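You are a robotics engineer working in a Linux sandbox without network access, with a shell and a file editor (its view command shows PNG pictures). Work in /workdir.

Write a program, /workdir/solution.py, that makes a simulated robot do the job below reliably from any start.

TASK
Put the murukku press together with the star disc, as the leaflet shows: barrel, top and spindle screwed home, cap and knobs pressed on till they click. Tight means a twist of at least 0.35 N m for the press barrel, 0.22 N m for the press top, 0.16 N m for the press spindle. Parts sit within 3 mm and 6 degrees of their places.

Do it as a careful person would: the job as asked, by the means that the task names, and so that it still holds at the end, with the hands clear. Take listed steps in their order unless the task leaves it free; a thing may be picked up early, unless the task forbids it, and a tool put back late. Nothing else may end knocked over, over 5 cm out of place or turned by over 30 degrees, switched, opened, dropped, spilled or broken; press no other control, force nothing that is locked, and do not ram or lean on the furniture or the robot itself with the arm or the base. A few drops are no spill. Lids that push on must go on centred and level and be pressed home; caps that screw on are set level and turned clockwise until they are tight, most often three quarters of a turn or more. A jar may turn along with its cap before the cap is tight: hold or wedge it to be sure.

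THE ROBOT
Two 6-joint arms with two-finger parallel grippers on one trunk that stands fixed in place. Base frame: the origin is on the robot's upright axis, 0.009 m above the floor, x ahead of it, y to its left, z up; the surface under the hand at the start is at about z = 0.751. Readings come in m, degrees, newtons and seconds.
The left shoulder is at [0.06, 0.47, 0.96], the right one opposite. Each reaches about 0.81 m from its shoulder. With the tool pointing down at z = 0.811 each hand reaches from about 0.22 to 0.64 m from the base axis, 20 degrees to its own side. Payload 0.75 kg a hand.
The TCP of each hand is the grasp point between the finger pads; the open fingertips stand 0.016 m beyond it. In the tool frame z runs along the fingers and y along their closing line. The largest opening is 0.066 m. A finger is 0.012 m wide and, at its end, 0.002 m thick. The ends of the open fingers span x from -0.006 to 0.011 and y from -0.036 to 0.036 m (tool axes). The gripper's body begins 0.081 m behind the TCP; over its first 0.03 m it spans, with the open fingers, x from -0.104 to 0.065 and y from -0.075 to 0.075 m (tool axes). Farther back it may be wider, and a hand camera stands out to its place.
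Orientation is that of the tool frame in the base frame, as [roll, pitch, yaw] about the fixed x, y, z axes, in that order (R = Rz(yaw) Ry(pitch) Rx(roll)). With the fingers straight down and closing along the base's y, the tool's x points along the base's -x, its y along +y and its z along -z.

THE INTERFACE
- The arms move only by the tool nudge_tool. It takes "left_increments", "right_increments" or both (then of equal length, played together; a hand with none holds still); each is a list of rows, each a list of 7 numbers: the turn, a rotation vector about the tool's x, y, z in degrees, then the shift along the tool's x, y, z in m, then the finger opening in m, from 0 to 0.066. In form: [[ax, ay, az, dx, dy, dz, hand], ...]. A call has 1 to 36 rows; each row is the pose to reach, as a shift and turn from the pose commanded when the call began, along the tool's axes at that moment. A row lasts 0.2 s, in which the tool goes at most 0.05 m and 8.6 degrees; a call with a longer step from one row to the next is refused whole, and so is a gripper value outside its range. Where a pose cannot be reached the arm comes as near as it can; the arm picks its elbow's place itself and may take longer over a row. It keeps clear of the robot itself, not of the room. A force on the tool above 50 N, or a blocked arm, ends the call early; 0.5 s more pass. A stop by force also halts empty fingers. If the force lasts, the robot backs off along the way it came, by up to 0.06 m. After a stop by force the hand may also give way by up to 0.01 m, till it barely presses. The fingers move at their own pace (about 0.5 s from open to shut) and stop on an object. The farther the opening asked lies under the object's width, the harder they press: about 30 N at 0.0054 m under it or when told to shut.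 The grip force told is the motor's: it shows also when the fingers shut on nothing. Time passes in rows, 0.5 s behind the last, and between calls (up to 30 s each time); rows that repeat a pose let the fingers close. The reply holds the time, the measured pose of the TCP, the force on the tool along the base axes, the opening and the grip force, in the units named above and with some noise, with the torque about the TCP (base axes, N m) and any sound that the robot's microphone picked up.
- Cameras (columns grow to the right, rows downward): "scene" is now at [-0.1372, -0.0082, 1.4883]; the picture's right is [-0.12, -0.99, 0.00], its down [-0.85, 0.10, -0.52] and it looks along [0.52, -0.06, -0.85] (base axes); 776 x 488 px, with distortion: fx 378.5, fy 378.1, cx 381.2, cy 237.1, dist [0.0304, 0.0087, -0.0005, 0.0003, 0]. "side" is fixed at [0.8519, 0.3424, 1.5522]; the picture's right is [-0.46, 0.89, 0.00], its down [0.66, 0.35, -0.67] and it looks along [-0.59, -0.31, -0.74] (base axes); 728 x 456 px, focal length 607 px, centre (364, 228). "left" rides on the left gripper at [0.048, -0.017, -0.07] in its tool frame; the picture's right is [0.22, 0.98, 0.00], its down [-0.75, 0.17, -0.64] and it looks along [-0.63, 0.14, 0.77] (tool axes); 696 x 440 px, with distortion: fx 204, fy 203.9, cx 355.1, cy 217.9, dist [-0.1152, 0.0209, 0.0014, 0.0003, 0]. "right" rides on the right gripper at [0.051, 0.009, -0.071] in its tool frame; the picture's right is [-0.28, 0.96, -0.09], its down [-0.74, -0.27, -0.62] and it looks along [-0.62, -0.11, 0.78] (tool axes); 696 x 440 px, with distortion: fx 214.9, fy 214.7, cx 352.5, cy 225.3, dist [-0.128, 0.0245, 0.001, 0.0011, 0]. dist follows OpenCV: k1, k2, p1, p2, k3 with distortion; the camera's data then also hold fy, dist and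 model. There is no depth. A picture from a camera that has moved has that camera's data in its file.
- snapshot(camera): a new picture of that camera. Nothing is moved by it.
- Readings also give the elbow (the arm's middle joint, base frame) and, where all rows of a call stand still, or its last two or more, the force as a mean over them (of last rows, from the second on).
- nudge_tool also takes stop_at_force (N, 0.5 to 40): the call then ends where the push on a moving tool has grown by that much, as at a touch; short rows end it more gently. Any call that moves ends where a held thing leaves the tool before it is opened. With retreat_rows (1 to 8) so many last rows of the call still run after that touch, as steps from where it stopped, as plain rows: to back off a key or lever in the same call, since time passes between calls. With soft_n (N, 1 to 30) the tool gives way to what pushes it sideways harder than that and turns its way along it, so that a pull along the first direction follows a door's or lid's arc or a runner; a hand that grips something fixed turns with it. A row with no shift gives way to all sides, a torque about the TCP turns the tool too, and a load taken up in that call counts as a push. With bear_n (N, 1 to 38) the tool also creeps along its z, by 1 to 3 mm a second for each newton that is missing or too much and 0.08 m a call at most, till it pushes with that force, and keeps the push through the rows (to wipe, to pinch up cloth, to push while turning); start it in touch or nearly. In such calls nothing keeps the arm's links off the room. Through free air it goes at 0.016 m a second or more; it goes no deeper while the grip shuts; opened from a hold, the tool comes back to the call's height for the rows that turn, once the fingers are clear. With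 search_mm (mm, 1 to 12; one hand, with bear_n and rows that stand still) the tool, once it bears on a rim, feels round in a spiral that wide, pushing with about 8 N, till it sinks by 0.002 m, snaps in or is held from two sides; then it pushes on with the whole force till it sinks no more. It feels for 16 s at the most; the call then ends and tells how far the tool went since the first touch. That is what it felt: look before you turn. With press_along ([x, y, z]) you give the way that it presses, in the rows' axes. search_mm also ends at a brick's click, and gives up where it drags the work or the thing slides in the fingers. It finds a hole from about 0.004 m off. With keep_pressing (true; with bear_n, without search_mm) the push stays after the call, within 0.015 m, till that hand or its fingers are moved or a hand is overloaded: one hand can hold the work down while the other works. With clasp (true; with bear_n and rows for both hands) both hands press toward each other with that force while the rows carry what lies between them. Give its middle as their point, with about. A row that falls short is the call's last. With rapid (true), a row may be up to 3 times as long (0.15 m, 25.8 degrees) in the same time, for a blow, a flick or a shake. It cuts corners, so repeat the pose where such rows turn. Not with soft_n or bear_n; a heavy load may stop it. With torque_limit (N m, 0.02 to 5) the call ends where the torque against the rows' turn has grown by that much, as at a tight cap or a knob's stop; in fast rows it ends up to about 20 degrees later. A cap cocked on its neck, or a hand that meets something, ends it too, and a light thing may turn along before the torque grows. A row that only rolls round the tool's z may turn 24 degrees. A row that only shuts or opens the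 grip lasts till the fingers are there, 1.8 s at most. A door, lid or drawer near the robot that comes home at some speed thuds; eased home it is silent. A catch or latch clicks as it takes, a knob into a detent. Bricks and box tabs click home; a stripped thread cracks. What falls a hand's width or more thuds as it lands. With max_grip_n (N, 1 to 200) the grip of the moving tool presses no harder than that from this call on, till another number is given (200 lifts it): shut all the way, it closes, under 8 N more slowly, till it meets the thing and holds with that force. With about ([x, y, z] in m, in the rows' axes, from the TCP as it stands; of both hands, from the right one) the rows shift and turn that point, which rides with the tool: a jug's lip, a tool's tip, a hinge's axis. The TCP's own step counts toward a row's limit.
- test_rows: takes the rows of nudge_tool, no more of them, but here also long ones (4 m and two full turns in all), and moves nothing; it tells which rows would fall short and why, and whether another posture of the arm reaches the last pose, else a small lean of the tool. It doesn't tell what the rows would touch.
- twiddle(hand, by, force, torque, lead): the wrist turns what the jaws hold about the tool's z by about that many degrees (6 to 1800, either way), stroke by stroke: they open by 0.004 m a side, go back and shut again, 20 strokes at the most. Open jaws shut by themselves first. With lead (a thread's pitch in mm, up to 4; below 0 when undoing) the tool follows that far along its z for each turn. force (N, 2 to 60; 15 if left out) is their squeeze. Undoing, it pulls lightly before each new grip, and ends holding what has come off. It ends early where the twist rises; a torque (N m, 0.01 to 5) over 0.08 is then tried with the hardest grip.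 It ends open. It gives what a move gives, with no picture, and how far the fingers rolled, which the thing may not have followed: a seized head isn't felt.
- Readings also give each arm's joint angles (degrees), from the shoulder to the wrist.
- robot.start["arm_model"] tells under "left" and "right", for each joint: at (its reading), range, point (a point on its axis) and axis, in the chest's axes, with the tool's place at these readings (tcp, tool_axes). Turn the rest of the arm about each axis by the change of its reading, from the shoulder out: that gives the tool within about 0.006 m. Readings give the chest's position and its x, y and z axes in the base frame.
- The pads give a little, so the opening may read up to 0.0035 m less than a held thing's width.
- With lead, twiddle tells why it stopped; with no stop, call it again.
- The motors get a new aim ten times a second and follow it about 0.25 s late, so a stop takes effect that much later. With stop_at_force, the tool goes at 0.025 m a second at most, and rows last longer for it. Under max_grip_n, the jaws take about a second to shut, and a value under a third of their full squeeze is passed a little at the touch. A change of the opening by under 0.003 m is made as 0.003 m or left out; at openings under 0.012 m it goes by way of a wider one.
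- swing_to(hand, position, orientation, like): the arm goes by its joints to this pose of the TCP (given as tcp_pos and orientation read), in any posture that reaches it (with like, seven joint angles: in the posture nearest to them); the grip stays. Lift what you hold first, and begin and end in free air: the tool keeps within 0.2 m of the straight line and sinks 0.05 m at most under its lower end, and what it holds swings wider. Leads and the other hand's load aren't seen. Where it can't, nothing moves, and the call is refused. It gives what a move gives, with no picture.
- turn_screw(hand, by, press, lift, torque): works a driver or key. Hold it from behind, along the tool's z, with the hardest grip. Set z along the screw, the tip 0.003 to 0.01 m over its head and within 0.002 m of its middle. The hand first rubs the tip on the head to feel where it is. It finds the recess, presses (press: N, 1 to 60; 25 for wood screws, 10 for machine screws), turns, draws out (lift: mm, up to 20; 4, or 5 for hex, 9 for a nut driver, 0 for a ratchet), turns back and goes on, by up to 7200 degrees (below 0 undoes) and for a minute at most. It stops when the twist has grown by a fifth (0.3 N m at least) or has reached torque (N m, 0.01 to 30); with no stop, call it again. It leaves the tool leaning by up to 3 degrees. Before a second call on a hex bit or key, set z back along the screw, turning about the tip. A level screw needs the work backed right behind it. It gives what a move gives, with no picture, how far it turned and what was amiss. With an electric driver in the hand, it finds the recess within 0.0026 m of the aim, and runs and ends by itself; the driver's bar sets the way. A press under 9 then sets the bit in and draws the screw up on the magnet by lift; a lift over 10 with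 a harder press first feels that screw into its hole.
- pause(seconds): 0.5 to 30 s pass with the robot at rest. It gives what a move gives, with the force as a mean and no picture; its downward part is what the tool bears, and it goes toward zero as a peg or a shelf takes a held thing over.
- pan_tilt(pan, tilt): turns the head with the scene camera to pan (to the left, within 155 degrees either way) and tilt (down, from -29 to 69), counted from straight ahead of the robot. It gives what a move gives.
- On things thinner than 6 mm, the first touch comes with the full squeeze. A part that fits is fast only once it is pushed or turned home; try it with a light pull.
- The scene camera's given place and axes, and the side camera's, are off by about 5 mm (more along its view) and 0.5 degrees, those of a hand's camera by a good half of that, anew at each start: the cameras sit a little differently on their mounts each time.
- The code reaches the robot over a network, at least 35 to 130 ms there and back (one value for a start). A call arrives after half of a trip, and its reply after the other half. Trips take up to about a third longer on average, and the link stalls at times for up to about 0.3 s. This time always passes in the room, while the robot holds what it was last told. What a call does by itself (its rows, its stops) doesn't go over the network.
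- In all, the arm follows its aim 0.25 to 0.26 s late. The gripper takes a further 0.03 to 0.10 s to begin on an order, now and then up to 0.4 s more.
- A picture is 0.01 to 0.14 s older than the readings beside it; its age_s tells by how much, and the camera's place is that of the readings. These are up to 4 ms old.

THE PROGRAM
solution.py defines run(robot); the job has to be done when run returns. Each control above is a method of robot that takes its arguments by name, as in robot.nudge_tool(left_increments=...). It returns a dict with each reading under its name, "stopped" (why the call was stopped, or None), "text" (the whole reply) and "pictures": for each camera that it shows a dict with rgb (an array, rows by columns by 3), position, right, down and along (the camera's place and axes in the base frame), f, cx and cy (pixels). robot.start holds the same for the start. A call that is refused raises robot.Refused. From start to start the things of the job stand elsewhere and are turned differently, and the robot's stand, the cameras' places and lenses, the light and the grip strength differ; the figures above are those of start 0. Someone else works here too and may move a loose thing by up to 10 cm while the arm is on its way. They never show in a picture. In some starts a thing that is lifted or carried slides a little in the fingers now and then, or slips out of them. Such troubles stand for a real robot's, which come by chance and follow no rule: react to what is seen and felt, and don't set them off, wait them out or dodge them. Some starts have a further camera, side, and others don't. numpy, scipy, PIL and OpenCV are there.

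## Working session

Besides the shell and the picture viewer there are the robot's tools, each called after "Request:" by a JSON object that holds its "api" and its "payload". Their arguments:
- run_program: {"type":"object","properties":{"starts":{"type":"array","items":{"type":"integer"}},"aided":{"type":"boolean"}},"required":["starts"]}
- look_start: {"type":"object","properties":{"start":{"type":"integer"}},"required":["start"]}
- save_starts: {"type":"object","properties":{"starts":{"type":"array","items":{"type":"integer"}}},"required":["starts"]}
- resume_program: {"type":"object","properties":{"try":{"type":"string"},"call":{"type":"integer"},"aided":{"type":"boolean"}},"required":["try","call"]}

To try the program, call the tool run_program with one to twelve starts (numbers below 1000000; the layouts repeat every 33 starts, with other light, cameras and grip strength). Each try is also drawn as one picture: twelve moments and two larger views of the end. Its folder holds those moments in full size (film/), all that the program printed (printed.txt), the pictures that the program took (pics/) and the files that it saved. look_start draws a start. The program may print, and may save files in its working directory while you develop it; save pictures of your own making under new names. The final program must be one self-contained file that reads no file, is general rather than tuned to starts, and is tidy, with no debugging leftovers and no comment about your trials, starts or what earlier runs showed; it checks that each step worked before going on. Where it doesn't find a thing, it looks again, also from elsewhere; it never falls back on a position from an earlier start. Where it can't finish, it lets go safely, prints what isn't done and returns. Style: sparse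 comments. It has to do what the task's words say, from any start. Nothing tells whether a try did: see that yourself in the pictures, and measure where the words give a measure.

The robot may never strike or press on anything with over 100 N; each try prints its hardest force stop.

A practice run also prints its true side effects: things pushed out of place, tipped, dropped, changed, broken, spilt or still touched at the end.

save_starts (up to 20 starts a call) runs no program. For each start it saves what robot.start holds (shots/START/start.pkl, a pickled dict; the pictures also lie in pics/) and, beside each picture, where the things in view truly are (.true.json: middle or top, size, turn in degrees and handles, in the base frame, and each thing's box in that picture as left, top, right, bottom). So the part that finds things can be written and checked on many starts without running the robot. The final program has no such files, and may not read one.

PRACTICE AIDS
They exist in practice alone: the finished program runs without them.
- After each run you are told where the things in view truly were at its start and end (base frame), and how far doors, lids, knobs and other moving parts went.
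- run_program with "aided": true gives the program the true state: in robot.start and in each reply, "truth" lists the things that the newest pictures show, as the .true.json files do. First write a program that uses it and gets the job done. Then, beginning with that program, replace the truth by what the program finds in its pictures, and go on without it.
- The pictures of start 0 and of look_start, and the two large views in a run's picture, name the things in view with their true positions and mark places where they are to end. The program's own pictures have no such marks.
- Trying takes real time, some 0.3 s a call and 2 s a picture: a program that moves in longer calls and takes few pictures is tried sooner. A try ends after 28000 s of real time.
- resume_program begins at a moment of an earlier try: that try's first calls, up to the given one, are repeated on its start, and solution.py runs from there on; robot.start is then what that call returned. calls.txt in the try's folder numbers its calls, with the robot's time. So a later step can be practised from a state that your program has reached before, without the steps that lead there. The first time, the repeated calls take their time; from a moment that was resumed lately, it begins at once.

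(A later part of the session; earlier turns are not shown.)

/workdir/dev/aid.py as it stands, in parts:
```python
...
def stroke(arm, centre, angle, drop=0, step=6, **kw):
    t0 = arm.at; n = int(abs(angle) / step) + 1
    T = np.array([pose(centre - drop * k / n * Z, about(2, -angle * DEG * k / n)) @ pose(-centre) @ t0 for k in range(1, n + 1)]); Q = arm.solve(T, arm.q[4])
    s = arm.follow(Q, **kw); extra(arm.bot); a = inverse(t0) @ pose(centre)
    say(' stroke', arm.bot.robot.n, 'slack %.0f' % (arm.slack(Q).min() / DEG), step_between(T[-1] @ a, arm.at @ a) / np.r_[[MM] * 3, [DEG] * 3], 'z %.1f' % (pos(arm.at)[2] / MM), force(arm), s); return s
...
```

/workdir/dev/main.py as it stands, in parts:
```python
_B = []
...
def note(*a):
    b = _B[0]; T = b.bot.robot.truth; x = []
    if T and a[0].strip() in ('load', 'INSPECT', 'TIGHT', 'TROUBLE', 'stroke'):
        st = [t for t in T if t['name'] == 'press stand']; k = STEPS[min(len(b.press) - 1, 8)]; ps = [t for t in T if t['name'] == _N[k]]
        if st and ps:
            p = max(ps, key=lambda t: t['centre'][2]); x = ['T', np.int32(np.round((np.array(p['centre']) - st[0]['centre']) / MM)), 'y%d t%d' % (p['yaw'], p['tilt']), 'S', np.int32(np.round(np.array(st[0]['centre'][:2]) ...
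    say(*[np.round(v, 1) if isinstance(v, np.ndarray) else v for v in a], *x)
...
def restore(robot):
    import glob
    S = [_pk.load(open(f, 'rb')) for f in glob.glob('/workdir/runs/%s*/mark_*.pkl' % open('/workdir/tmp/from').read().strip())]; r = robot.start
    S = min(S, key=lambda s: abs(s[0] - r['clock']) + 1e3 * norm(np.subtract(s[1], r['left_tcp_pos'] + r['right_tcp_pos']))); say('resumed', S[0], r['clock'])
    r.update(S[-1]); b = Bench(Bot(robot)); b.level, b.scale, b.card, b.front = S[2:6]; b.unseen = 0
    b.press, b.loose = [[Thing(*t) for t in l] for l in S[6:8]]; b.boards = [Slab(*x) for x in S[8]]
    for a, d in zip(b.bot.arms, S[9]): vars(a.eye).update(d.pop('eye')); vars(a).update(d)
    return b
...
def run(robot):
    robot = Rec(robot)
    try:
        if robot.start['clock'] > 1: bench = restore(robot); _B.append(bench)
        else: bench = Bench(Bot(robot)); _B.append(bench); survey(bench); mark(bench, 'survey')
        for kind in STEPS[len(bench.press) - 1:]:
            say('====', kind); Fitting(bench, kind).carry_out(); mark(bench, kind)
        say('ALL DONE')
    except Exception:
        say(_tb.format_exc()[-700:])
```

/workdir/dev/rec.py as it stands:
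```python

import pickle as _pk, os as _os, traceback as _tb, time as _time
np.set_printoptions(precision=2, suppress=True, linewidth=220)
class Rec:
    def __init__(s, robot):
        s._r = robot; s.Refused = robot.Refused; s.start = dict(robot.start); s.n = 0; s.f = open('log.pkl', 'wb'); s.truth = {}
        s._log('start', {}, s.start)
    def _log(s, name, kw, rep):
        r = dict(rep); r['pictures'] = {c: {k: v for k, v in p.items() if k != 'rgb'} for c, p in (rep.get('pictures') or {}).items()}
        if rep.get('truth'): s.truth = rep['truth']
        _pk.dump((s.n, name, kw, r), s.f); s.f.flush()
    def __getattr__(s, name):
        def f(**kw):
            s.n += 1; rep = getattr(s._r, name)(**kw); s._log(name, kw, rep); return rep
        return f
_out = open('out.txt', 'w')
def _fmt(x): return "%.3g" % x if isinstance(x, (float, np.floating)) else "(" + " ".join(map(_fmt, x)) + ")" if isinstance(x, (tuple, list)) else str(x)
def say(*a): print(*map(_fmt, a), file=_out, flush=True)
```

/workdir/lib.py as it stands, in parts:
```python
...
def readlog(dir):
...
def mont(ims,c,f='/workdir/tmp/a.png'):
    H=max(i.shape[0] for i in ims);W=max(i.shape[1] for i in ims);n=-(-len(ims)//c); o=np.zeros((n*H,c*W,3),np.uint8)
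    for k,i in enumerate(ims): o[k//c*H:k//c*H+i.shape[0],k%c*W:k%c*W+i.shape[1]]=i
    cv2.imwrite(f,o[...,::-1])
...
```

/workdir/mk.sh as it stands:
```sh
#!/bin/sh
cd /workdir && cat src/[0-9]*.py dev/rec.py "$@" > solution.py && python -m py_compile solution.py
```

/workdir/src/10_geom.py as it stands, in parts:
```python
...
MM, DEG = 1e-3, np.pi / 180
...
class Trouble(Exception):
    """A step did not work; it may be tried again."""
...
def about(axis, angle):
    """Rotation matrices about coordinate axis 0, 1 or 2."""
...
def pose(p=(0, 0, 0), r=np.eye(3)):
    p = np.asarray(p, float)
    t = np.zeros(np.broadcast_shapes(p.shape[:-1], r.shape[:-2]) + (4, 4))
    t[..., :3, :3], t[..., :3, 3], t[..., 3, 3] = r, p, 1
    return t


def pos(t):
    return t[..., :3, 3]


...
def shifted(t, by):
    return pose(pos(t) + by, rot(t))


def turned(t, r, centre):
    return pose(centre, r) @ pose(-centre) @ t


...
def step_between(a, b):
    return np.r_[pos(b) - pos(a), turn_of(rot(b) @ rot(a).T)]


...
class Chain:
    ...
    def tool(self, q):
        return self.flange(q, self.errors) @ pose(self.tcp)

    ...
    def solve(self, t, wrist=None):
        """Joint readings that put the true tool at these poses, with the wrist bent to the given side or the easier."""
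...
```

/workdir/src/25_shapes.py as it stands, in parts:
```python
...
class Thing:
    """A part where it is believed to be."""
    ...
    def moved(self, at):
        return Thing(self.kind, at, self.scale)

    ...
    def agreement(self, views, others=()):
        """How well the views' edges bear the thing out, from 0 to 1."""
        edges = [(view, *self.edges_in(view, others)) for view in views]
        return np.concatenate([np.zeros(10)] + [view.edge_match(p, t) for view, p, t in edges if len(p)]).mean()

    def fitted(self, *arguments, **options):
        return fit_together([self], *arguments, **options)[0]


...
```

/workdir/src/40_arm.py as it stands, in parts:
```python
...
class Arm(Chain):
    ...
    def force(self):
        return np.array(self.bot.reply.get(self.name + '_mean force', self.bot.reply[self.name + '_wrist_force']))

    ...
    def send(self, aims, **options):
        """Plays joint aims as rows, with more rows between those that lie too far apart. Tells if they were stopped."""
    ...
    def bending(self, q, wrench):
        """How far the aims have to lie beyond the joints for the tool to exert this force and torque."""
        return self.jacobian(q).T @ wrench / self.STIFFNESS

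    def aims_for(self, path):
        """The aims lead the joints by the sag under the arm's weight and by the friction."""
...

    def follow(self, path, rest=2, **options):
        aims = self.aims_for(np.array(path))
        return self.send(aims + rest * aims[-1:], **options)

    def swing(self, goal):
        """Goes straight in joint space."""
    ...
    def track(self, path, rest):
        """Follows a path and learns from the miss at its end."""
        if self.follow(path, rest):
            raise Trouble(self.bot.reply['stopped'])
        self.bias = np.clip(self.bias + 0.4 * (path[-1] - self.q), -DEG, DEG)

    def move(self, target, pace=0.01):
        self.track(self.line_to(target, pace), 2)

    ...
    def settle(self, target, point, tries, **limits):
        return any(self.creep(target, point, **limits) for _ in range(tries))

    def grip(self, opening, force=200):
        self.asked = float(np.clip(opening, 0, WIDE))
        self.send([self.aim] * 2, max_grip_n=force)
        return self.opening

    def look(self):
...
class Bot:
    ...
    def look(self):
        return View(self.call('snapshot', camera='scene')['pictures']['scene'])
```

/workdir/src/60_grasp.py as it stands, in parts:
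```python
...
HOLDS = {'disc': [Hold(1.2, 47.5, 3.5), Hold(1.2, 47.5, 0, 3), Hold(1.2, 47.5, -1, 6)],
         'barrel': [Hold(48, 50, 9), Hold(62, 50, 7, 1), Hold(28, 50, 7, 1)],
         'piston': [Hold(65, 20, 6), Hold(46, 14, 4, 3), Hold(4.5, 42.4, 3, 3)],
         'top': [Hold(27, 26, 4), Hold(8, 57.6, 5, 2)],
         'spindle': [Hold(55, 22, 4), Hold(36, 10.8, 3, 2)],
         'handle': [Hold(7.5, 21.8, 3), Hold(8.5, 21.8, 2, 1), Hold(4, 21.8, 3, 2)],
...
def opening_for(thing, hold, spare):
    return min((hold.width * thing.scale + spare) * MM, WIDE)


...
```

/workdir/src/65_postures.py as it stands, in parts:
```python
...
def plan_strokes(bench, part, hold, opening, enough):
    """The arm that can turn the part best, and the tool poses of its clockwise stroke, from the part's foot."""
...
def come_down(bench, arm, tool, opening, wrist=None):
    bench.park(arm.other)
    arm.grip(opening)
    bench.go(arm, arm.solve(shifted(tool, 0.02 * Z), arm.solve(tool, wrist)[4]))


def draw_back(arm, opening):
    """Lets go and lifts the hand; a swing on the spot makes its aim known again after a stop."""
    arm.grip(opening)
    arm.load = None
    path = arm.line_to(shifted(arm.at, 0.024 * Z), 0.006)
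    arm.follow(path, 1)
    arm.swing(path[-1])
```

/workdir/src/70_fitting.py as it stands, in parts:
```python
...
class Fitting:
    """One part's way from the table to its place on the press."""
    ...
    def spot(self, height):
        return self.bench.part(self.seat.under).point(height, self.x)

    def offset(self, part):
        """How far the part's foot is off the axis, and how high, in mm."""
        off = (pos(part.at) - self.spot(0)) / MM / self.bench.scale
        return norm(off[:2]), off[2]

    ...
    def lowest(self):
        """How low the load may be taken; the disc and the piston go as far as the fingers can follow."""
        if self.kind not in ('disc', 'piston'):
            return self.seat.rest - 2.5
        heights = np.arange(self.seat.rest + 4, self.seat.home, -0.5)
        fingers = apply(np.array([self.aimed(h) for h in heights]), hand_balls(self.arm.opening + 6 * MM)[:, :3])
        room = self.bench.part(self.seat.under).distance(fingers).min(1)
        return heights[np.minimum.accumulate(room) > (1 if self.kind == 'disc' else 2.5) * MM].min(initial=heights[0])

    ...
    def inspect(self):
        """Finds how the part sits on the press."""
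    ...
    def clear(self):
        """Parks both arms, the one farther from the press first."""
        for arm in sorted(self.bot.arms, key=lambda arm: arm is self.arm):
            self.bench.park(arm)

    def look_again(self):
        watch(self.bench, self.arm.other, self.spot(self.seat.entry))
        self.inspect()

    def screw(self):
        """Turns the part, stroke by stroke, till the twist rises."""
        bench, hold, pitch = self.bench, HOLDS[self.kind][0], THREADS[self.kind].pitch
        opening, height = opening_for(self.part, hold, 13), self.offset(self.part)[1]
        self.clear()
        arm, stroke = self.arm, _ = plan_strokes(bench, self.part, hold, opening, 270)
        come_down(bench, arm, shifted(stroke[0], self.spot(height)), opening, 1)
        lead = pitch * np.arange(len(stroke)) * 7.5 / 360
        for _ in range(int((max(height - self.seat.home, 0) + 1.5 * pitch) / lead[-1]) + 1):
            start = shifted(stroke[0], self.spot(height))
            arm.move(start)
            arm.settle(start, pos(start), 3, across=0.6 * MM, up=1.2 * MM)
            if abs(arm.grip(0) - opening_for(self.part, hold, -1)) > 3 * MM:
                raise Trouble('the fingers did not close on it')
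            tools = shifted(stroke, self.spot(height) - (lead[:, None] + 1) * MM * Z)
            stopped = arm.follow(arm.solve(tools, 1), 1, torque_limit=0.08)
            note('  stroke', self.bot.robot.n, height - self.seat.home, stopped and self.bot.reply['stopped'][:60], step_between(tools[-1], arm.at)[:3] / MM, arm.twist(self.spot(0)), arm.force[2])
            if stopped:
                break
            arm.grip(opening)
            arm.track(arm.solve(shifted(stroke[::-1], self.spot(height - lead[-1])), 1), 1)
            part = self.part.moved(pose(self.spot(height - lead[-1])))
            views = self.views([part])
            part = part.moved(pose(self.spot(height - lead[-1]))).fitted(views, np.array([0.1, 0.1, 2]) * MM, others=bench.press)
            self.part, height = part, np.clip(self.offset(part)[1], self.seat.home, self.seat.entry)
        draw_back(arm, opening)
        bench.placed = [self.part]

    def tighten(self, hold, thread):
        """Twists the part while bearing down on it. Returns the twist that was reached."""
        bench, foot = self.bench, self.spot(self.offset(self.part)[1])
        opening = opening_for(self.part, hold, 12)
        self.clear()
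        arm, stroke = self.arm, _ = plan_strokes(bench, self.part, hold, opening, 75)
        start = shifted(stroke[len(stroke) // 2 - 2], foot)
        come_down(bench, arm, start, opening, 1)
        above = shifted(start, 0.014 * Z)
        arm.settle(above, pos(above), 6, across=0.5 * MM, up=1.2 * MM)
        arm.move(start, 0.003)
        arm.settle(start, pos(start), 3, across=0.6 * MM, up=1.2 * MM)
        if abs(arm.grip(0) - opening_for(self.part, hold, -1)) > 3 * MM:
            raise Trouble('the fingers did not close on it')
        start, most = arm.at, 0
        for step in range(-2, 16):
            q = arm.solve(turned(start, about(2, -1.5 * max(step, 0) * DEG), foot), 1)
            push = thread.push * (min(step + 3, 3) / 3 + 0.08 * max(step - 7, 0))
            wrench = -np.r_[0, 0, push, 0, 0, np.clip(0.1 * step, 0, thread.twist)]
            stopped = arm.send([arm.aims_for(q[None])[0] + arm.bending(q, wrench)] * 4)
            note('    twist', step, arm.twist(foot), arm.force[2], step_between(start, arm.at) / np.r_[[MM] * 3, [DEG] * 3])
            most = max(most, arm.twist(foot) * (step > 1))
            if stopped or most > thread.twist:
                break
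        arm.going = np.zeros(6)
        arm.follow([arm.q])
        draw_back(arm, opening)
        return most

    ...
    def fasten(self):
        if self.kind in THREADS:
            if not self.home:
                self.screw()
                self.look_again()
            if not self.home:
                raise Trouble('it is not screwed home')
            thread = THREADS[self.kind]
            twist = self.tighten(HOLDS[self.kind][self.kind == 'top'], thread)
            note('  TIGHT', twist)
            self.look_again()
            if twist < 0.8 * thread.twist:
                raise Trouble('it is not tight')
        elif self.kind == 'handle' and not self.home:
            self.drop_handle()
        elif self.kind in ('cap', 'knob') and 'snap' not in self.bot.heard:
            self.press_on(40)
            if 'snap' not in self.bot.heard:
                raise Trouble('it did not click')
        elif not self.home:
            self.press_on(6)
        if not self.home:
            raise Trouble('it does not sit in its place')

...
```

```bash
cd /workdir && cat runs/028_start6/out.txt | head -120
```

```text
fits [240 176 120  95 300 337 343 335 385 308 339 277 257 141 167   0  54  78  51  47 102 165  55 194 172  56 144 149 185]
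MARK survey 92 clock 122 real 130
==== disc
  grasp 1.11 left (1.2 47.5 3.5) 10 False
   likeliest 0 0.805 0.805 0.279 [ 0.1  0.3 -0.3]
   likeliest 0 0.816 0.816 0.262 [-0.  0.  0.]
   at [-0.4  0.5 -0.5]
   grip -0.0266
   watch right 0.155 22 90 15 0.206 1
   press (0.531 0.531) [0.2 0.3] [0.7 0.2]
   likeliest 0 0.646 0.646 0.0998 [-1.2  0.6  0.6]
  load 109 [-1.7  0.5 29.6] 1.03 T [-1  0 68] y-60 t0 S [423  34] y-95
   press (0.5 0.501) [0.1 0. ] [0.8 0.4]
   likeliest 0 0.683 0.683 0.691 [ 0.2 -0.1 -0.5]
  load 112 [0.3 0.1 7.9] 0.339 T [ 1  0 47] y-60 t1 S [423  34] y-95
  settled True [0.2 0.1 5. ]
   press (0.244 0.561) [-2.8 -2.3] [0.8 0.3]
   likeliest 0 0.715 0.715 0.261 [-0.1 -1.  -0.4]
  INSPECT 119 0.96 -0.409 1.47 0.715 T [ 1 -1 27] y-62 t0 S [420  32] y-95
MARK disc 122 clock 163 real 184
==== barrel
  grasp 0.232 left (48 50 9) 40 False
   likeliest 0 0.655 0.655 0.444 [-0.1  0.   0.3]
   likeliest 0 0.609 0.609 0.456 [ 0.  0. -0.]
   at [-0.4 -0.6 -0.6]
   grip 0.356
   watch right 0.155 10 30 55 0.000488 1
   press (0.547 0.547) [-0.2  0.2] [0.7 0.2]
   likeliest 0 0.333 0.333 0.0337 [ 0.2 -0.3 -0.8]
  load 140 [-2.2  0.6 18.7] 1.85 T [-1  1 94] y-28 t0 S [420  32] y-95
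   press (0.492 0.492) [-0.1 -0.1] [0.4 0.2]
   likeliest 0 0.395 0.395 0.229 [-0.5 -0.5  0.1]
  load 143 [-0.2  1.   1.8] 0.942 T [ 0  1 77] y-28 t1 S [420  32] y-95
  settled False [ 0.8 -0.7  1.4]
    down [ 1.1 -0.5  0.5] -5.6
    down [1.3 0.2 0.5] -4.9
    down [1.1 0.1 0.4] -5.1
   press (0.464 0.466) [-0.   0.2] [0.5 0.2]
   likeliest 0 0.317 0.317 0.144 [-0.2  0.5  0. ]
  load 158 [1.  0.3 0.4] 0.932 T [ 1  1 75] y-27 t3 S [420  32] y-95
   press (0.511 0.51) [-0.1  0.2] [0.9 0.1]
   likeliest 0 0.359 0.359 0.194 [ 0.4  0.3 -0.5]
  load 161 [1.6 0.3 6. ] 1.31 T [ 1  1 82] y-27 t2 S [420  32] y-95
  settled True [0.1 0.2 1.5]
    down [-0.3  0.6 -1. ] -0.5
    down [ 0.1 -0.1 -3.2] -0.9
   press (0.522 0.52) [ 0.1 -0.1] [0.7 0.1]
   likeliest 0 0.403 0.403 0.219 [-0.9 -0.3 -0.4]
  load 172 [-0.4 -0.3 -3.6] 0.0983 T [ 0  0 72] y-28 t0 S [420  32] y-95
   press (0.536 0.536) [ 0.2 -0. ] [0.6 0.2]
   likeliest 2 0.278 0.423 0.423 [-0.6 -0.4  5.7]
  INSPECT 178 0.851 5.61 0.195 0.423 T [ 0  0 72] y-28 t0 S [420  32] y-95
   strokes left 330 0
  stroke 189 5.61 False [ 0.   0.5 -0.1] 0.0763 -7.4 T [ 0  0 71] y15 t0 S [421  34] y-113
   press (0.494 0.494) [0.4 1.3] [0.8]
  stroke 196 3.43 stopped in row 5 (left hand): the torque grew by the amount  [2.4 1.5 2.8] -0.084 3.6 T [ 0  0 70] y1 t0 S [422  34] y-113
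   watch right 0.155 22 90 15 0.00984 1
   press (0.501 0.5) [0.9 0.4] [0.9 0.3]
   likeliest 1 0.341 0.552 0.403 [-0.5 -0.3  3.4]
  INSPECT 204 0.534 3.35 0.316 0.552 T [ 0  0 70] y1 t0 S [422  34] y-113
TROUBLE 204 it is not screwed home T [ 0  0 70] y1 t0 S [422  34] y-113
ost recent call last):
  File "solution.py", line 1909, in carry_out
    self.fasten()
    ~~~~~~~~~~~^^
  File "solution.py", line 1882, in fasten
    raise Trouble('it is not screwed home')
<run_path>.Trouble: it is not screwed home

During handling of the above exception, another exception occurred:

Traceback (most recent call last):
  File "solution.py", line 1983, in run
    say('====', kind); Fitting(bench, kind).carry_out(); mark(bench, kind)
                       ~~~~~~~~~~~~~~~~~~~~~~~~~~~~~~^^
  File "solution.py", line 1914, in carry_out
    self.recover()
    ~~~~~~~~~~~~^^
  File "solution.py", line 1901, in recover
    raise Trouble('giving up')
<run_path>.Trouble: giving up
```

```bash
cd /workdir && cat > tmp/calls.py <<'E'
from lib import *
d,a,b,h=sys.argv[1:5]; import glob
for n,name,kw,r in readlog(glob.glob('runs/%s*'%d)[0]):
    if int(a)<=n<=int(b) and h+'_tcp_pos' in r:
        k=kw.get(h+'_increments'); print(n,name[:5],len(k) if k else '',np.round(np.array(r[h+'_tcp_pos'])/MM,1),r[h+'_orientation'],'F',r[h+'_wrist_force'],r[h+'_wrist_torque'][2],'o %.1f'%(r[h+'_opening']/MM),(r['stopped'] or '')[11:60],r.get('heard',''))
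E
./py tmp/calls.py 028 109 120 left;./py tmp/calls.py 028 184 197 left
cat > tmp/pics.py <<'E'
from lib import *
import glob
L=readlog(glob.glob('runs/%s*'%sys.argv[1])[0]); f=float(sys.argv[2]); ims=[]
for n in sys.argv[3:]:
    for l in L:
        if l[0]==int(n):
            for p in l[3]['pictures'].values(): ims.append(cv2.resize(cv2.imread(p['file'])[...,::-1],None,fx=f,fy=f,interpolation=cv2.INTER_AREA))
mont(ims,min(len(ims),2 if f>.55 else 3))
E
./py tmp/pics.py 028 .8 111 112 118 119
```

```text
110 nudge 6 [426.   33.  849.6] [177.2, 10.1, 124.7] F [2.7, -2.3, 3.5] 0.02 o 46.8  
113 nudge 2 [425.9  33.  846.7] [177.2, 10.1, 124.7] F [3.0, -2.2, 2.6] -0.03 o 46.8  
114 nudge 2 [426.5  34.1 845.6] [177.3, 9.9, 124.9] F [-3.0, 5.7, 1.6] 0.03 o 57.6  
115 nudge 6 [426.9  33.7 870.2] [177.4, 9.7, 125.0] F [0.5, -0.2, -5.1] -0.01 o 57.8  
116 swing  [426.7  33.8 870.2] [177.4, 10.1, 125.0] F [11.0, -12.2, -0.9] 0.03 o 57.8  
117 pause  [426.6  33.9 870.2] [177.4, 10.1, 125.0] F [10.8, -13.1, -0.7] 0.07 o 57.8  
120 swing  [426.6  33.9 870.2] [177.4, 10.1, 125.0] F [10.4, -13.3, -1.8] 0.06 o 57.8  
184 swing  [ 396.6   67.2 1030.2] [-178.2, 1.4, -68.7] F [-10.5, 13.6, -5.3] -0.03 o 63.5  
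185 swing  [422.4  36.1 900.9] [-178.1, 1.2, -69.0] F [1.6, -2.4, 4.0] 0.01 o 63.5  
186 nudge 5 [422.   35.3 879.9] [-178.4, 1.4, -69.2] F [0.6, -0.1, 1.9] 0.02 o 63.5  
187 nudge 2 [421.7  34.3 879.3] [-178.3, 1.2, -69.6] F [2.6, -2.1, 5.3] -0.04 o 48.8  
188 nudge 36 [420.6  32.1 877.9] [-179.3, -2.4, 36.0] F [14.8, -18.3, -0.7] 0.05 o 48.4  
189 nudge 10 [420.8  35.3 877.7] [-177.6, -0.3, -31.6] F [0.7, -3.0, -7.4] 0.07 o 48.4  
190 nudge 2 [420.8  35.3 878.2] [-177.6, -0.4, -32.1] F [13.1, -16.3, -0.5] 0.02 o 63.4  
191 nudge 36 [425.   34.8 879.3] [180.0, 2.3, -129.5] F [0.1, -1.4, -3.9] -0.02 o 63.4  
192 nudge 9 [422.3  34.9 879.9] [-178.0, 1.1, -69.2] F [11.5, -12.7, -0.9] 0.01 o 63.4  
194 nudge 3 [422.1  36.6 878.5] [-178.1, 1.2, -69.3] F [6.7, -9.1, -1.3] 0.04 o 63.4  
195 nudge 2 [421.8  37.5 878.6] [-178.0, 1.4, -69.3] F [-0.2, -0.7, -1.7] 0.0 o 49.5  
196 nudge 36 [423.6  37.  878.3] [-178.5, 1.7, -82.5] F [5.3, -8.2, 3.6] -0.07 o 49.3 row 5 (left hand): the torque grew by the amount  
197 nudge 2 [423.8  37.2 878.4] [-178.4, 1.7, -82.0] F [-2.1, 2.9, -0.6] -0.05 o 63.4  
```

View /workdir/tmp/a.png

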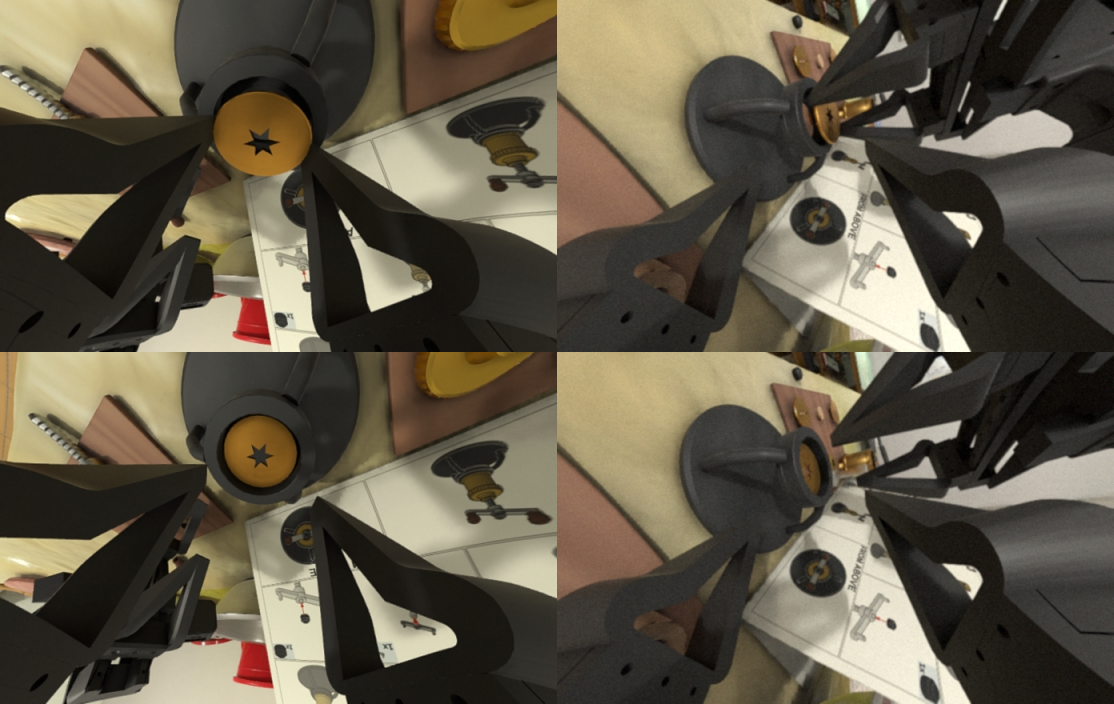

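```bash
cd /workdir && python - <<'E'
p='src/40_arm.py'; s=open(p).read()
s=s.replace('''    def follow(self, path, rest=2, **options):
        aims = self.aims_for(np.array(path))
        return self.send(aims + rest * aims[-1:], **options)
''','''    def follow(self, path, rest=2, push=0, **options):
        """Goes along a path, bearing down on the way if asked to. Tells if it was stopped."""
        aims = self.aims_for(np.array(path))
        pushing = [aim + self.bending(q, np.r_[-push * Z, 0, 0, 0]) for aim, q in zip(aims, path)]
        return self.send(pushing + rest * aims[-1:], **options)
''')
open(p,'w').write(s)
p='src/70_fitting.py'; s=open(p).read()
s=s.replace("> (1 if self.kind == 'disc' else 2.5) * MM]","> 2.5 * MM]").replace("np.arange(self.seat.rest + 4,","np.arange(self.seat.rest + 5,")
a=s.index("        for _ in range(int((max(height"); b=s.index("    def tighten(")
s=s[:a]+'''        to_go, stops = max(height - self.seat.home, 0) + 1.5 * pitch, 0
        while to_go > 0 and stops < 6:
            start = shifted(stroke[0], self.spot(height))
            arm.move(start)
            arm.settle(start, pos(start), 3, across=0.6 * MM, up=1.2 * MM)
            if abs(arm.grip(0) - opening_for(self.part, hold, -1)) > 3 * MM:
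                raise Trouble('the fingers did not close on it')
            ending = height - lead[-1] < self.seat.home + 1
            push = 2 if self.kind == 'spindle' and height > self.seat.rest - 3 else 7
            path = arm.solve(shifted(stroke, self.spot(height) - lead[:, None] * MM * Z), 1)
            stopped = arm.follow(path, 2, push, torque_limit=0.13 if ending else 0.3)
            done, twist = abs(path - arm.q).max(1).argmin(), arm.twist(self.spot(0))
            note('  stroke', self.bot.robot.n, height - self.seat.home, done, stopped, step_between(arm.tool(path[done]), arm.at)[:3] / MM, twist, arm.force[2])
            height, to_go, stops = height - lead[done], to_go - lead[done], stops + stopped
            if stopped:
                draw_back(arm, opening)
            else:
                arm.grip(opening)
            part = self.part.moved(pose(self.spot(height)))
            views = self.views([part])
            self.part = part.moved(pose(self.spot(height))).fitted(views, np.array([0.1, 0.1, 2]) * MM, others=bench.press)
            height = np.clip(self.offset(self.part)[1], self.seat.home, self.seat.entry)
            if stopped and twist > 0.12 and height < self.seat.home + 1.2:
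                break
            arm.track(arm.solve(shifted(stroke[done::-1], self.spot(height + 20 * stopped)), 1), 1)
        else:
            draw_back(arm, opening)
        bench.placed = [self.part]

'''+s[b:]
s=s.replace('''            if not self.home:
                self.screw()
                self.look_again()
            if not self.home:''','''            self.screw()
            self.look_again()
            if not self.home:''')
open(p,'w').write(s)
p='dev/main.py'; s=open(p).read()
s=s.replace("say(_tb.format_exc()[-700:])","say(*[l for l in _tb.format_exc().split('\\n') if '~' not in l and '^' not in l][-5:])")
open(p,'w').write(s)
E
echo 028 > tmp/from; ./mk.sh dev/main.py; cat > show <<'E'
#!/bin/sh
# show RUN [pattern to drop]
for f in /workdir/runs/$1*/out.txt; do echo "## $f"; grep -v "${2:-likeliest 0\|   press\|   at \|   grip\|watch\|fits}" $f | sed 's/  */ /g'; done
E
chmod +x show
```

```text
(no output)
```

Request:
{"api": "resume_program", "payload": {"try": "028_start6", "call": 122, "aided": true}}

```text
start 6: the program ran to its end; ended at 447 s after 147 calls; force stops 0; side effects: the hand isn't clear of mp barrel; picture: runs/029_start6/film.png
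truly, at the start (base frame, m): press stand middle [0.423, 0.034, 0.793], turned -95.0 degrees; star disc middle [0.373, 0.252, 0.772], turned 77.0 degrees; press piston middle [0.491, 0.217, 0.798], turned 92.0 degrees; cross handle middle [0.42, -0.31, 0.774], turned 94.0 degrees; press barrel middle [0.5, 0.3, 0.8], turned 1.0 degrees; press top middle [0.453, 0.168, 0.778], turned -162.0 degrees; press spindle middle [0.314, -0.15, 0.771], turned -139.0 degrees; spindle cap middle [0.31, 0.224, 0.76], turned 15.0 degrees; wooden knob middle [0.516, -0.275, 0.766], turned 159.0 degrees; wooden knob middle [0.281, -0.304, 0.766], turned -144.0 degrees; spindle board middle [0.392, -0.187, 0.773], turned -96.0 degrees; ribbon disc middle [0.369, 0.167, 0.772], turned -95.0 degrees; murukku leaflet middle [0.617, 0.128, 0.887], turned -95.0 degrees; disc board middle [0.429, 0.243, 0.762], turned -95.0 degrees; pinhole disc middle [0.383, 0.328, 0.772], turned -95.0 degrees; big kneading bowl middle [0.741, -0.196, 0.811], turned -95.0 degrees
truly, at the end (base frame, m): press stand middle [0.418, 0.044, 0.793], turned -17.0 degrees; star disc middle [0.419, 0.043, 0.82], turned 16.0 degrees; press piston middle [0.491, 0.217, 0.798], turned 92.0 degrees; cross handle middle [0.42, -0.31, 0.774], turned 94.0 degrees; press barrel middle [0.418, 0.044, 0.859], turned 52.0 degrees; press top middle [0.453, 0.168, 0.778], turned -162.0 degrees; press spindle middle [0.314, -0.15, 0.771], turned -139.0 degrees; spindle cap middle [0.31, 0.224, 0.76], turned 15.0 degrees; wooden knob middle [0.516, -0.275, 0.766], turned 159.0 degrees; wooden knob middle [0.281, -0.304, 0.766], turned -144.0 degrees; ribbon disc middle [0.369, 0.167, 0.772], turned -95.0 degrees;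 spindle board middle [0.392, -0.187, 0.773], turned -96.0 degrees; murukku leaflet middle [0.617, 0.128, 0.887], turned -95.0 degrees; disc board middle [0.429, 0.243, 0.762], turned -95.0 degrees; pinhole disc middle [0.383, 0.328, 0.772], turned -95.0 degrees; flowered water bottle middle [0.805, 0.038, 0.891], turned -67.0 degrees
truly, parts that move: press lever turns from 0 (shut) to 140 (open) degrees: -0 at the start, -0 to -0 on the way, -0 at the end; press plate turns from 0 (shut) to 112 (open) degrees: -0 at the start, -0 to -0 on the way, -0 at the end
barrel: it is not tight
```

```bash
cd /workdir && ./show 029 | head -150
```

```text
## /workdir/runs/029_start6/out.txt
resumed 164 164
==== barrel
 grasp 0.232 left (48 50 9) 40 False
 load 18 [-1.6 0.6 19.6] 0.54 T [-1 1 95] y-29 t1 S [420 32] y-95
 load 21 [-1. 1.4 1.9] 0.638 T [ 0 1 77] y-29 t1 S [420 32] y-95
 settled False [1. 0.3 2.3]
 down [ 0.2 -0.6 1.9] -5.3
 down [-0.5 -1.1 0.8] -6.4
 down [ 0.5 -0.1 -0.3] -5.4
 down [-0.3 0.1 -2.5] -6.2
 down [-0.1 0.2 -3.3] -5.2
 load 38 [-0.4 -0.1 -3.5] 0.136 T [ 0 0 72] y-26 t0 S [419 33] y-95
 likeliest 1 0.274 0.43 0.423 [-0.5 -0.2 5.3]
 INSPECT 44 0.51 5.24 0.136 0.43 T [ 0 0 72] y-26 t0 S [419 33] y-95
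 strokes left 330 0
 stroke 54 5.24 43 False [-1.3 0.9 -1.7] 0.0804 -2.9 T [ 0 0 70] y15 t0 S [419 35] y-96
 stroke 61 3.22 28 True [ 0.3 0.7 -2.8] 0.00209 1.2 T [ 0 0 69] y158 t0 S [419 35] y-97
 stroke 71 1.99 43 False [-0.7 1.2 -1.6] 0.0845 -1.9 T [ 0 0 67] y-164 t0 S [419 38] y-103
 stroke 79 0.498 43 False [ 1.1 1. -0.7] 0.163 -0.7 T [ 0 0 66] y-129 t0 S [422 39] y160
 stroke 86 0 29 True [ 1.4 3.1 -5.5] -0.225 5.7 T [ 0 0 66] y34 t0 S [422 41] y-35
 stroke 98 0 43 False [ 0.5 2.1 -0.6] 0.156 -7.5 T [ 0 0 66] y76 t0 S [424 44] y8
 INSPECT 110 0.714 -0.841 0.458 0.537 T [ 0 0 66] y76 t0 S [424 44] y7
 strokes left 330 0
 twist -2 0.0209 12.7 [ 0.1 0.1 0. -0. -0.1 0.1]
 twist -1 0.179 11.7 [-0.1 0.2 -0.5 0.1 0. 0.3]
 twist 0 0.037 10.8 [-0.9 1. -0.7 -0.1 -0.2 0.2]
 twist 1 0.237 13.9 [-1.4 1.4 -6.4 0.6 0.5 -1.4]
 twist 2 0.229 5.46 [-1.6 1.2 -6.5 0.6 0.5 -3.1]
 twist 3 0.188 1.42 [-2.7 1.4 -6.6 0.8 0.6 -5.6]
 twist 4 0.171 2.22 [-3. 1.1 -6.6 0.8 0.5 -7.5]
 twist 5 0.188 2.17 [-3.7 0.3 -6.7 0.9 0.5 -9.9]
 twist 6 0.219 1.87 [ -4.2 -0.1 -6.7 0.9 0.4 -11.9]
 twist 7 0.129 2 [ -4.7 -0.5 -6.9 0.8 0.4 -14. ]
 twist 8 0.0848 0.34 [ -5.2 -0.4 -6.8 0.9 0.4 -15. ]
 twist 9 0.0819 0.62 [ -5.8 0. -6.9 1. 0.6 -16.8]
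 twist 10 0.316 10.7 [ -5.6 -1. -6.9 0.8 0.4 -18.2]
 twist 11 0.166 3.3 [ -6. -0.7 -6.8 0.9 0.5 -19.5]
 twist 12 0.196 3.88 [ -6.6 -0.3 -7.1 1. 0.7 -20.9]
 twist 13 0.226 6.99 [ -6.7 -0.4 -7.1 1.1 0.7 -22.2]
 twist 14 0.206 7.67 [ -6.9 -0.5 -7.2 1.1 0.8 -24. ]
 twist 15 0.355 12 [ -7. -0.8 -7.4 0.9 0.8 -25.2]
 TIGHT 0.355 T [ 0 0 66] y52 t0 S [418 44] y-17
 INSPECT 147 0.275 -0.785 0.306 0.53 T [ 0 0 66] y52 t0 S [418 44] y-17
TROUBLE 147 it is not tight T [ 0 0 66] y52 t0 S [418 44] y-17
 self.recover() File "solution.py", line 1911, in recover raise Trouble('giving up') <run_path>.Trouble: giving up 
```

```bash
cd /workdir && sed -n '230,234p' runs/029_start6/calls.txt | cut -c1-100; cat > dev/f2.py <<'E'
def run(robot):
    robot = Rec(robot); b = restore(robot); _B.append(b)
    for a in b.bot.arms: a.swing(a.q)
    b.press = [t.moved(shifted(t.at, np.array([4, 12, 0]) * MM)) for t in b.press]
    f = Fitting(b, 'barrel'); f.arm = arm = b.bot.arms[0]; f.part = Thing('barrel', pose(f.spot(66.3)), b.scale); f.inspect(); f.clear()
    hold = HOLDS['barrel'][0]; foot = pos(f.part.at); arm, stroke = plan_strokes(b, f.part, hold, .063, 75); start = shifted(stroke[len(stroke) // 2 - 2], foot)
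    come_down(b, arm, start, .063, 1); arm.move(start); arm.grip(0); start = arm.at; q = arm.q; say(b.bot.reply['left_gripper_force'])
    def tell(*a):
        F = arm.force; tw = arm.twist(foot); v = arm.look(); G = [f.part.moved(shifted(f.part.at, d * MM * Z)) for d in (0, -3, 3, -6, 6)]; G = [g.fitted([v], np.array([1, 1, 3]) * MM) for g in G]; g = max(G, key=lambda g: g.agreement([v]))
        note('load', *a, step_between(start, arm.at) / np.r_[[MM] * 3, [DEG] * 3], F, tw, 'seen', (g.middle - f.part.middle) / MM)
    tell(0)
    for F in (0, 4, 8, 12, 16, 20):
        w = np.r_[0, 0, -F, 0, 0, 0]; arm.going = np.sign(arm.bending(q, np.r_[0, 0, -1, 0, 0, 0])) * [0, 1, 1, 0, 0, 0]; q0 = arm.q; arm.q = q; aim = arm.aims_for(q[None])[0]; arm.q = q0
        arm.send([aim + arm.bending(q, w)] * 4); tell(F)
    for k in range(1, 9):
        arm.send([aim + arm.solve(turned(start, about(2, -1.5 * k * DEG), foot), 1) - q + arm.bending(q, w)] * 4); tell('k', k)
    for F in (16, 12, 8, 4, 0, -4):
        k += 1; arm.send([aim + arm.solve(turned(start, about(2, -1.5 * k * DEG), foot), 1) - q + arm.bending(q, np.r_[0, 0, -F, 0, 0, 0])] * 4); tell(F)
E
./mk.sh dev/main.py dev/f2.py
```

```text
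230 391.2 s pause
231 391.4 s snapshot
232 391.5 s snapshot
233 395.3 s swing_to
234 396.8 s swing_to
```

Request:
{"api": "resume_program", "payload": {"try": "029_start6", "call": 232, "aided": true}}

```text
start 6: the program ran to its end; ended at 438 s after 54 calls; force stops 0; side effects: mp barrel is still touched; picture: runs/030_start6/film.png
truly, at the start (base frame, m): press stand middle [0.423, 0.034, 0.793], turned -95.0 degrees; star disc middle [0.373, 0.252, 0.772], turned 77.0 degrees; press piston middle [0.491, 0.217, 0.798], turned 92.0 degrees; cross handle middle [0.42, -0.31, 0.774], turned 94.0 degrees; press barrel middle [0.5, 0.3, 0.8], turned 1.0 degrees; press top middle [0.453, 0.168, 0.778], turned -162.0 degrees; press spindle middle [0.314, -0.15, 0.771], turned -139.0 degrees; spindle cap middle [0.31, 0.224, 0.76], turned 15.0 degrees; wooden knob middle [0.516, -0.275, 0.766], turned 159.0 degrees; wooden knob middle [0.281, -0.304, 0.766], turned -144.0 degrees; spindle board middle [0.392, -0.187, 0.773], turned -96.0 degrees; ribbon disc middle [0.369, 0.167, 0.772], turned -95.0 degrees; murukku leaflet middle [0.617, 0.128, 0.887], turned -95.0 degrees; disc board middle [0.429, 0.243, 0.762], turned -95.0 degrees; pinhole disc middle [0.383, 0.328, 0.772], turned -95.0 degrees; big kneading bowl middle [0.741, -0.196, 0.811], turned -95.0 degrees
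truly, at the end (base frame, m): press stand middle [0.422, 0.044, 0.793], turned 102.0 degrees; star disc middle [0.42, 0.045, 0.82], turned 135.0 degrees; press piston middle [0.491, 0.217, 0.798], turned 92.0 degrees; cross handle middle [0.42, -0.31, 0.774], turned 94.0 degrees; press barrel middle [0.422, 0.044, 0.859], turned 168.0 degrees; press top middle [0.453, 0.168, 0.778], turned -162.0 degrees; press spindle middle [0.314, -0.15, 0.771], turned -139.0 degrees; spindle cap middle [0.31, 0.224, 0.76], turned 15.0 degrees; wooden knob middle [0.516, -0.275, 0.766], turned 159.0 degrees; wooden knob middle [0.281, -0.304, 0.766], turned -144.0 degrees; ribbon disc middle [0.369, 0.167, 0.772], turned -95.0 degrees; murukku leaflet middle [0.617, 0.128, 0.887], turned -95.0 degrees; disc board middle [0.429, 0.243, 0.762], turned -95.0 degrees; spindle board middle [0.392, -0.187, 0.773], turned -96.0 degrees; pinhole disc middle [0.383, 0.328, 0.772], turned -95.0 degrees; bottle cap middle [0.521, -0.49, 0.772], turned -13.0 degrees
truly, parts that move: press lever turns from 0 (shut) to 140 (open) degrees: -0 at the start, -0 to -0 on the way, -0 at the end; press plate turns from 0 (shut) to 112 (open) degrees: -0 at the start, -0 to -0 on the way, -0 at the end
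```

```bash
cd /workdir && ./show 030 | head -50
```

```text
## /workdir/runs/030_start6/out.txt
resumed 164 386
 INSPECT 5 0.508 -0.847 0.524 0.537 T [ 0 0 66] y-178 t0 S [422 41] y114
 strokes left 330 0
32.4
load 0 [0. 0. 0. 0. 0. 0.] [-7.5 9.5 1. ] -0.0602 seen [ 0.1 -0.2 1. ] T [ 0 0 66] y-178 t0 S [422 41] y114
load 0 [ 0.3 0.2 -0. -0. -0.1 -0. ] [ 9. -10.4 11.7] -0.0546 seen [ 0.2 -0.2 0.9] T [ 0 0 66] y-178 t0 S [422 41] y114
load 4 [ 0.2 0.2 0.1 0. -0.1 -0. ] [-6.8 7.6 6. ] -0.0103 seen [ 0.1 -0. 0.9] T [ 0 0 66] y-178 t0 S [422 41] y114
load 8 [ 0.3 0.3 -0.1 -0. -0.1 -0.2] [ 3.1 -3.9 14. ] -0.0661 seen [0.1 0. 0.7] T [ 0 0 66] y-178 t0 S [422 41] y114
load 12 [-0.9 1.5 -4.8 0.4 0.2 -0.9] [ 5.1 -5.9 16.1] -0.238 seen [-0.3 0.9 0.8] T [ 0 0 66] y-173 t0 S [421 42] y119
load 16 [-1.4 2.2 -8.2 0.4 0.3 -0.4] [ 9.2 -11.3 21.8] -0.116 seen [-0.3 1.1 0.6] T [ 0 0 66] y-173 t0 S [421 42] y119
load 20 [ -3.1 4. -13.8 1.3 1.1 -0.1] [-4.3 5.7 17.5] -0.034 seen [-0.8 -0.1 0.6] T [ 0 0 66] y-172 t0 S [420 43] y120
load k 1 [ -3.3 4.3 -14.6 1.3 1.1 -0.7] [ 6.9 -9.2 20.4] 0.27 seen [ 0.6 0.5 -0.4] T [ 0 0 66] y-172 t0 S [420 43] y120
load k 2 [ -4. 4.5 -16.7 1.6 1.5 -1.8] [-3.5 3.6 17.2] 0.354 seen [ 1.3 0.8 -0.7] T [ 0 0 66] y-173 t0 S [420 44] y119
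load k 3 [ -4. 4.4 -16.7 1.6 1.6 -2.7] [-7.7 9. 16.7] 0.396 seen [ 0.8 0.5 -0.4] T [ 0 0 66] y-174 t0 S [420 44] y119
load k 4 [ -3.9 4.7 -16.7 1.6 1.6 -4.4] [-8.3 9.3 16.2] 0.41 seen [ 0.5 0.3 -0.1] T [ 0 0 66] y-176 t0 S [420 44] y117
load k 5 [ -3.8 4.9 -16.7 1.6 1.7 -5.8] [-8.2 8.9 16.3] 0.444 seen [ 0.4 0.2 -0. ] T [ 0 0 66] y-177 t0 S [420 44] y116
load k 6 [ -3.8 5.2 -16.6 1.7 1.7 -7.2] [-7.8 8.3 17.4] 0.456 seen [ 1.4 1.1 -2.5] T [ 0 0 66] y-179 t0 S [420 44] y115
load k 7 [ -3.7 5.4 -16.7 1.7 1.7 -8.5] [-1.5 1. 20.1] 0.465 seen [0.3 0.3 0.1] T [ 0 0 66] y-180 t0 S [420 45] y114
load k 8 [ -3.5 5.5 -16.6 1.7 1.7 -10.3] [ 0. -1. 19.9] 0.451 seen [ 0.8 1.1 -2.3] T [ 0 0 66] y178 t0 S [420 45] y112
load 16 [ -3.4 5.6 -16.6 1.7 1.7 -11.8] [ 4.6 -6.5 16.9] 0.359 seen [ 1.3 0.9 -2.5] T [ 0 0 66] y177 t0 S [420 45] y111
load 12 [ -2.7 5.6 -16.7 1.7 1.6 -13.9] [ 1.2 -1.8 10.9] 0.286 seen [ 0.2 -0.1 0. ] T [ 0 0 66] y175 t0 S [421 45] y109
load 8 [ -2.2 4.9 -16.7 1.6 1.6 -15.8] [ 2.2 -1.6 9.1] 0.132 seen [-0.4 0.2 0.2] T [ 0 0 66] y173 t0 S [421 44] y107
load 4 [ -2. 4.6 -16.7 1.6 1.5 -16.8] [ 4.6 -5.9 5.2] 0.264 seen [-0.4 0.2 0.2] T [ 0 0 66] y172 t0 S [422 44] y106
load 0 [ -1.9 4.7 -16.6 1.6 1.5 -18.7] [-1.8 3.4 -0.2] 0.0964 seen [-0.5 0.1 0.1] T [ 0 0 66] y170 t0 S [422 44] y104
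load -4 [ -1.8 4.7 -16.6 1.6 1.5 -20.2] [-4.3 5.4 -1.3] 0.116 seen [-0.6 0.1 0.4] T [ 0 0 66] y168 t0 S [422 44] y102
```

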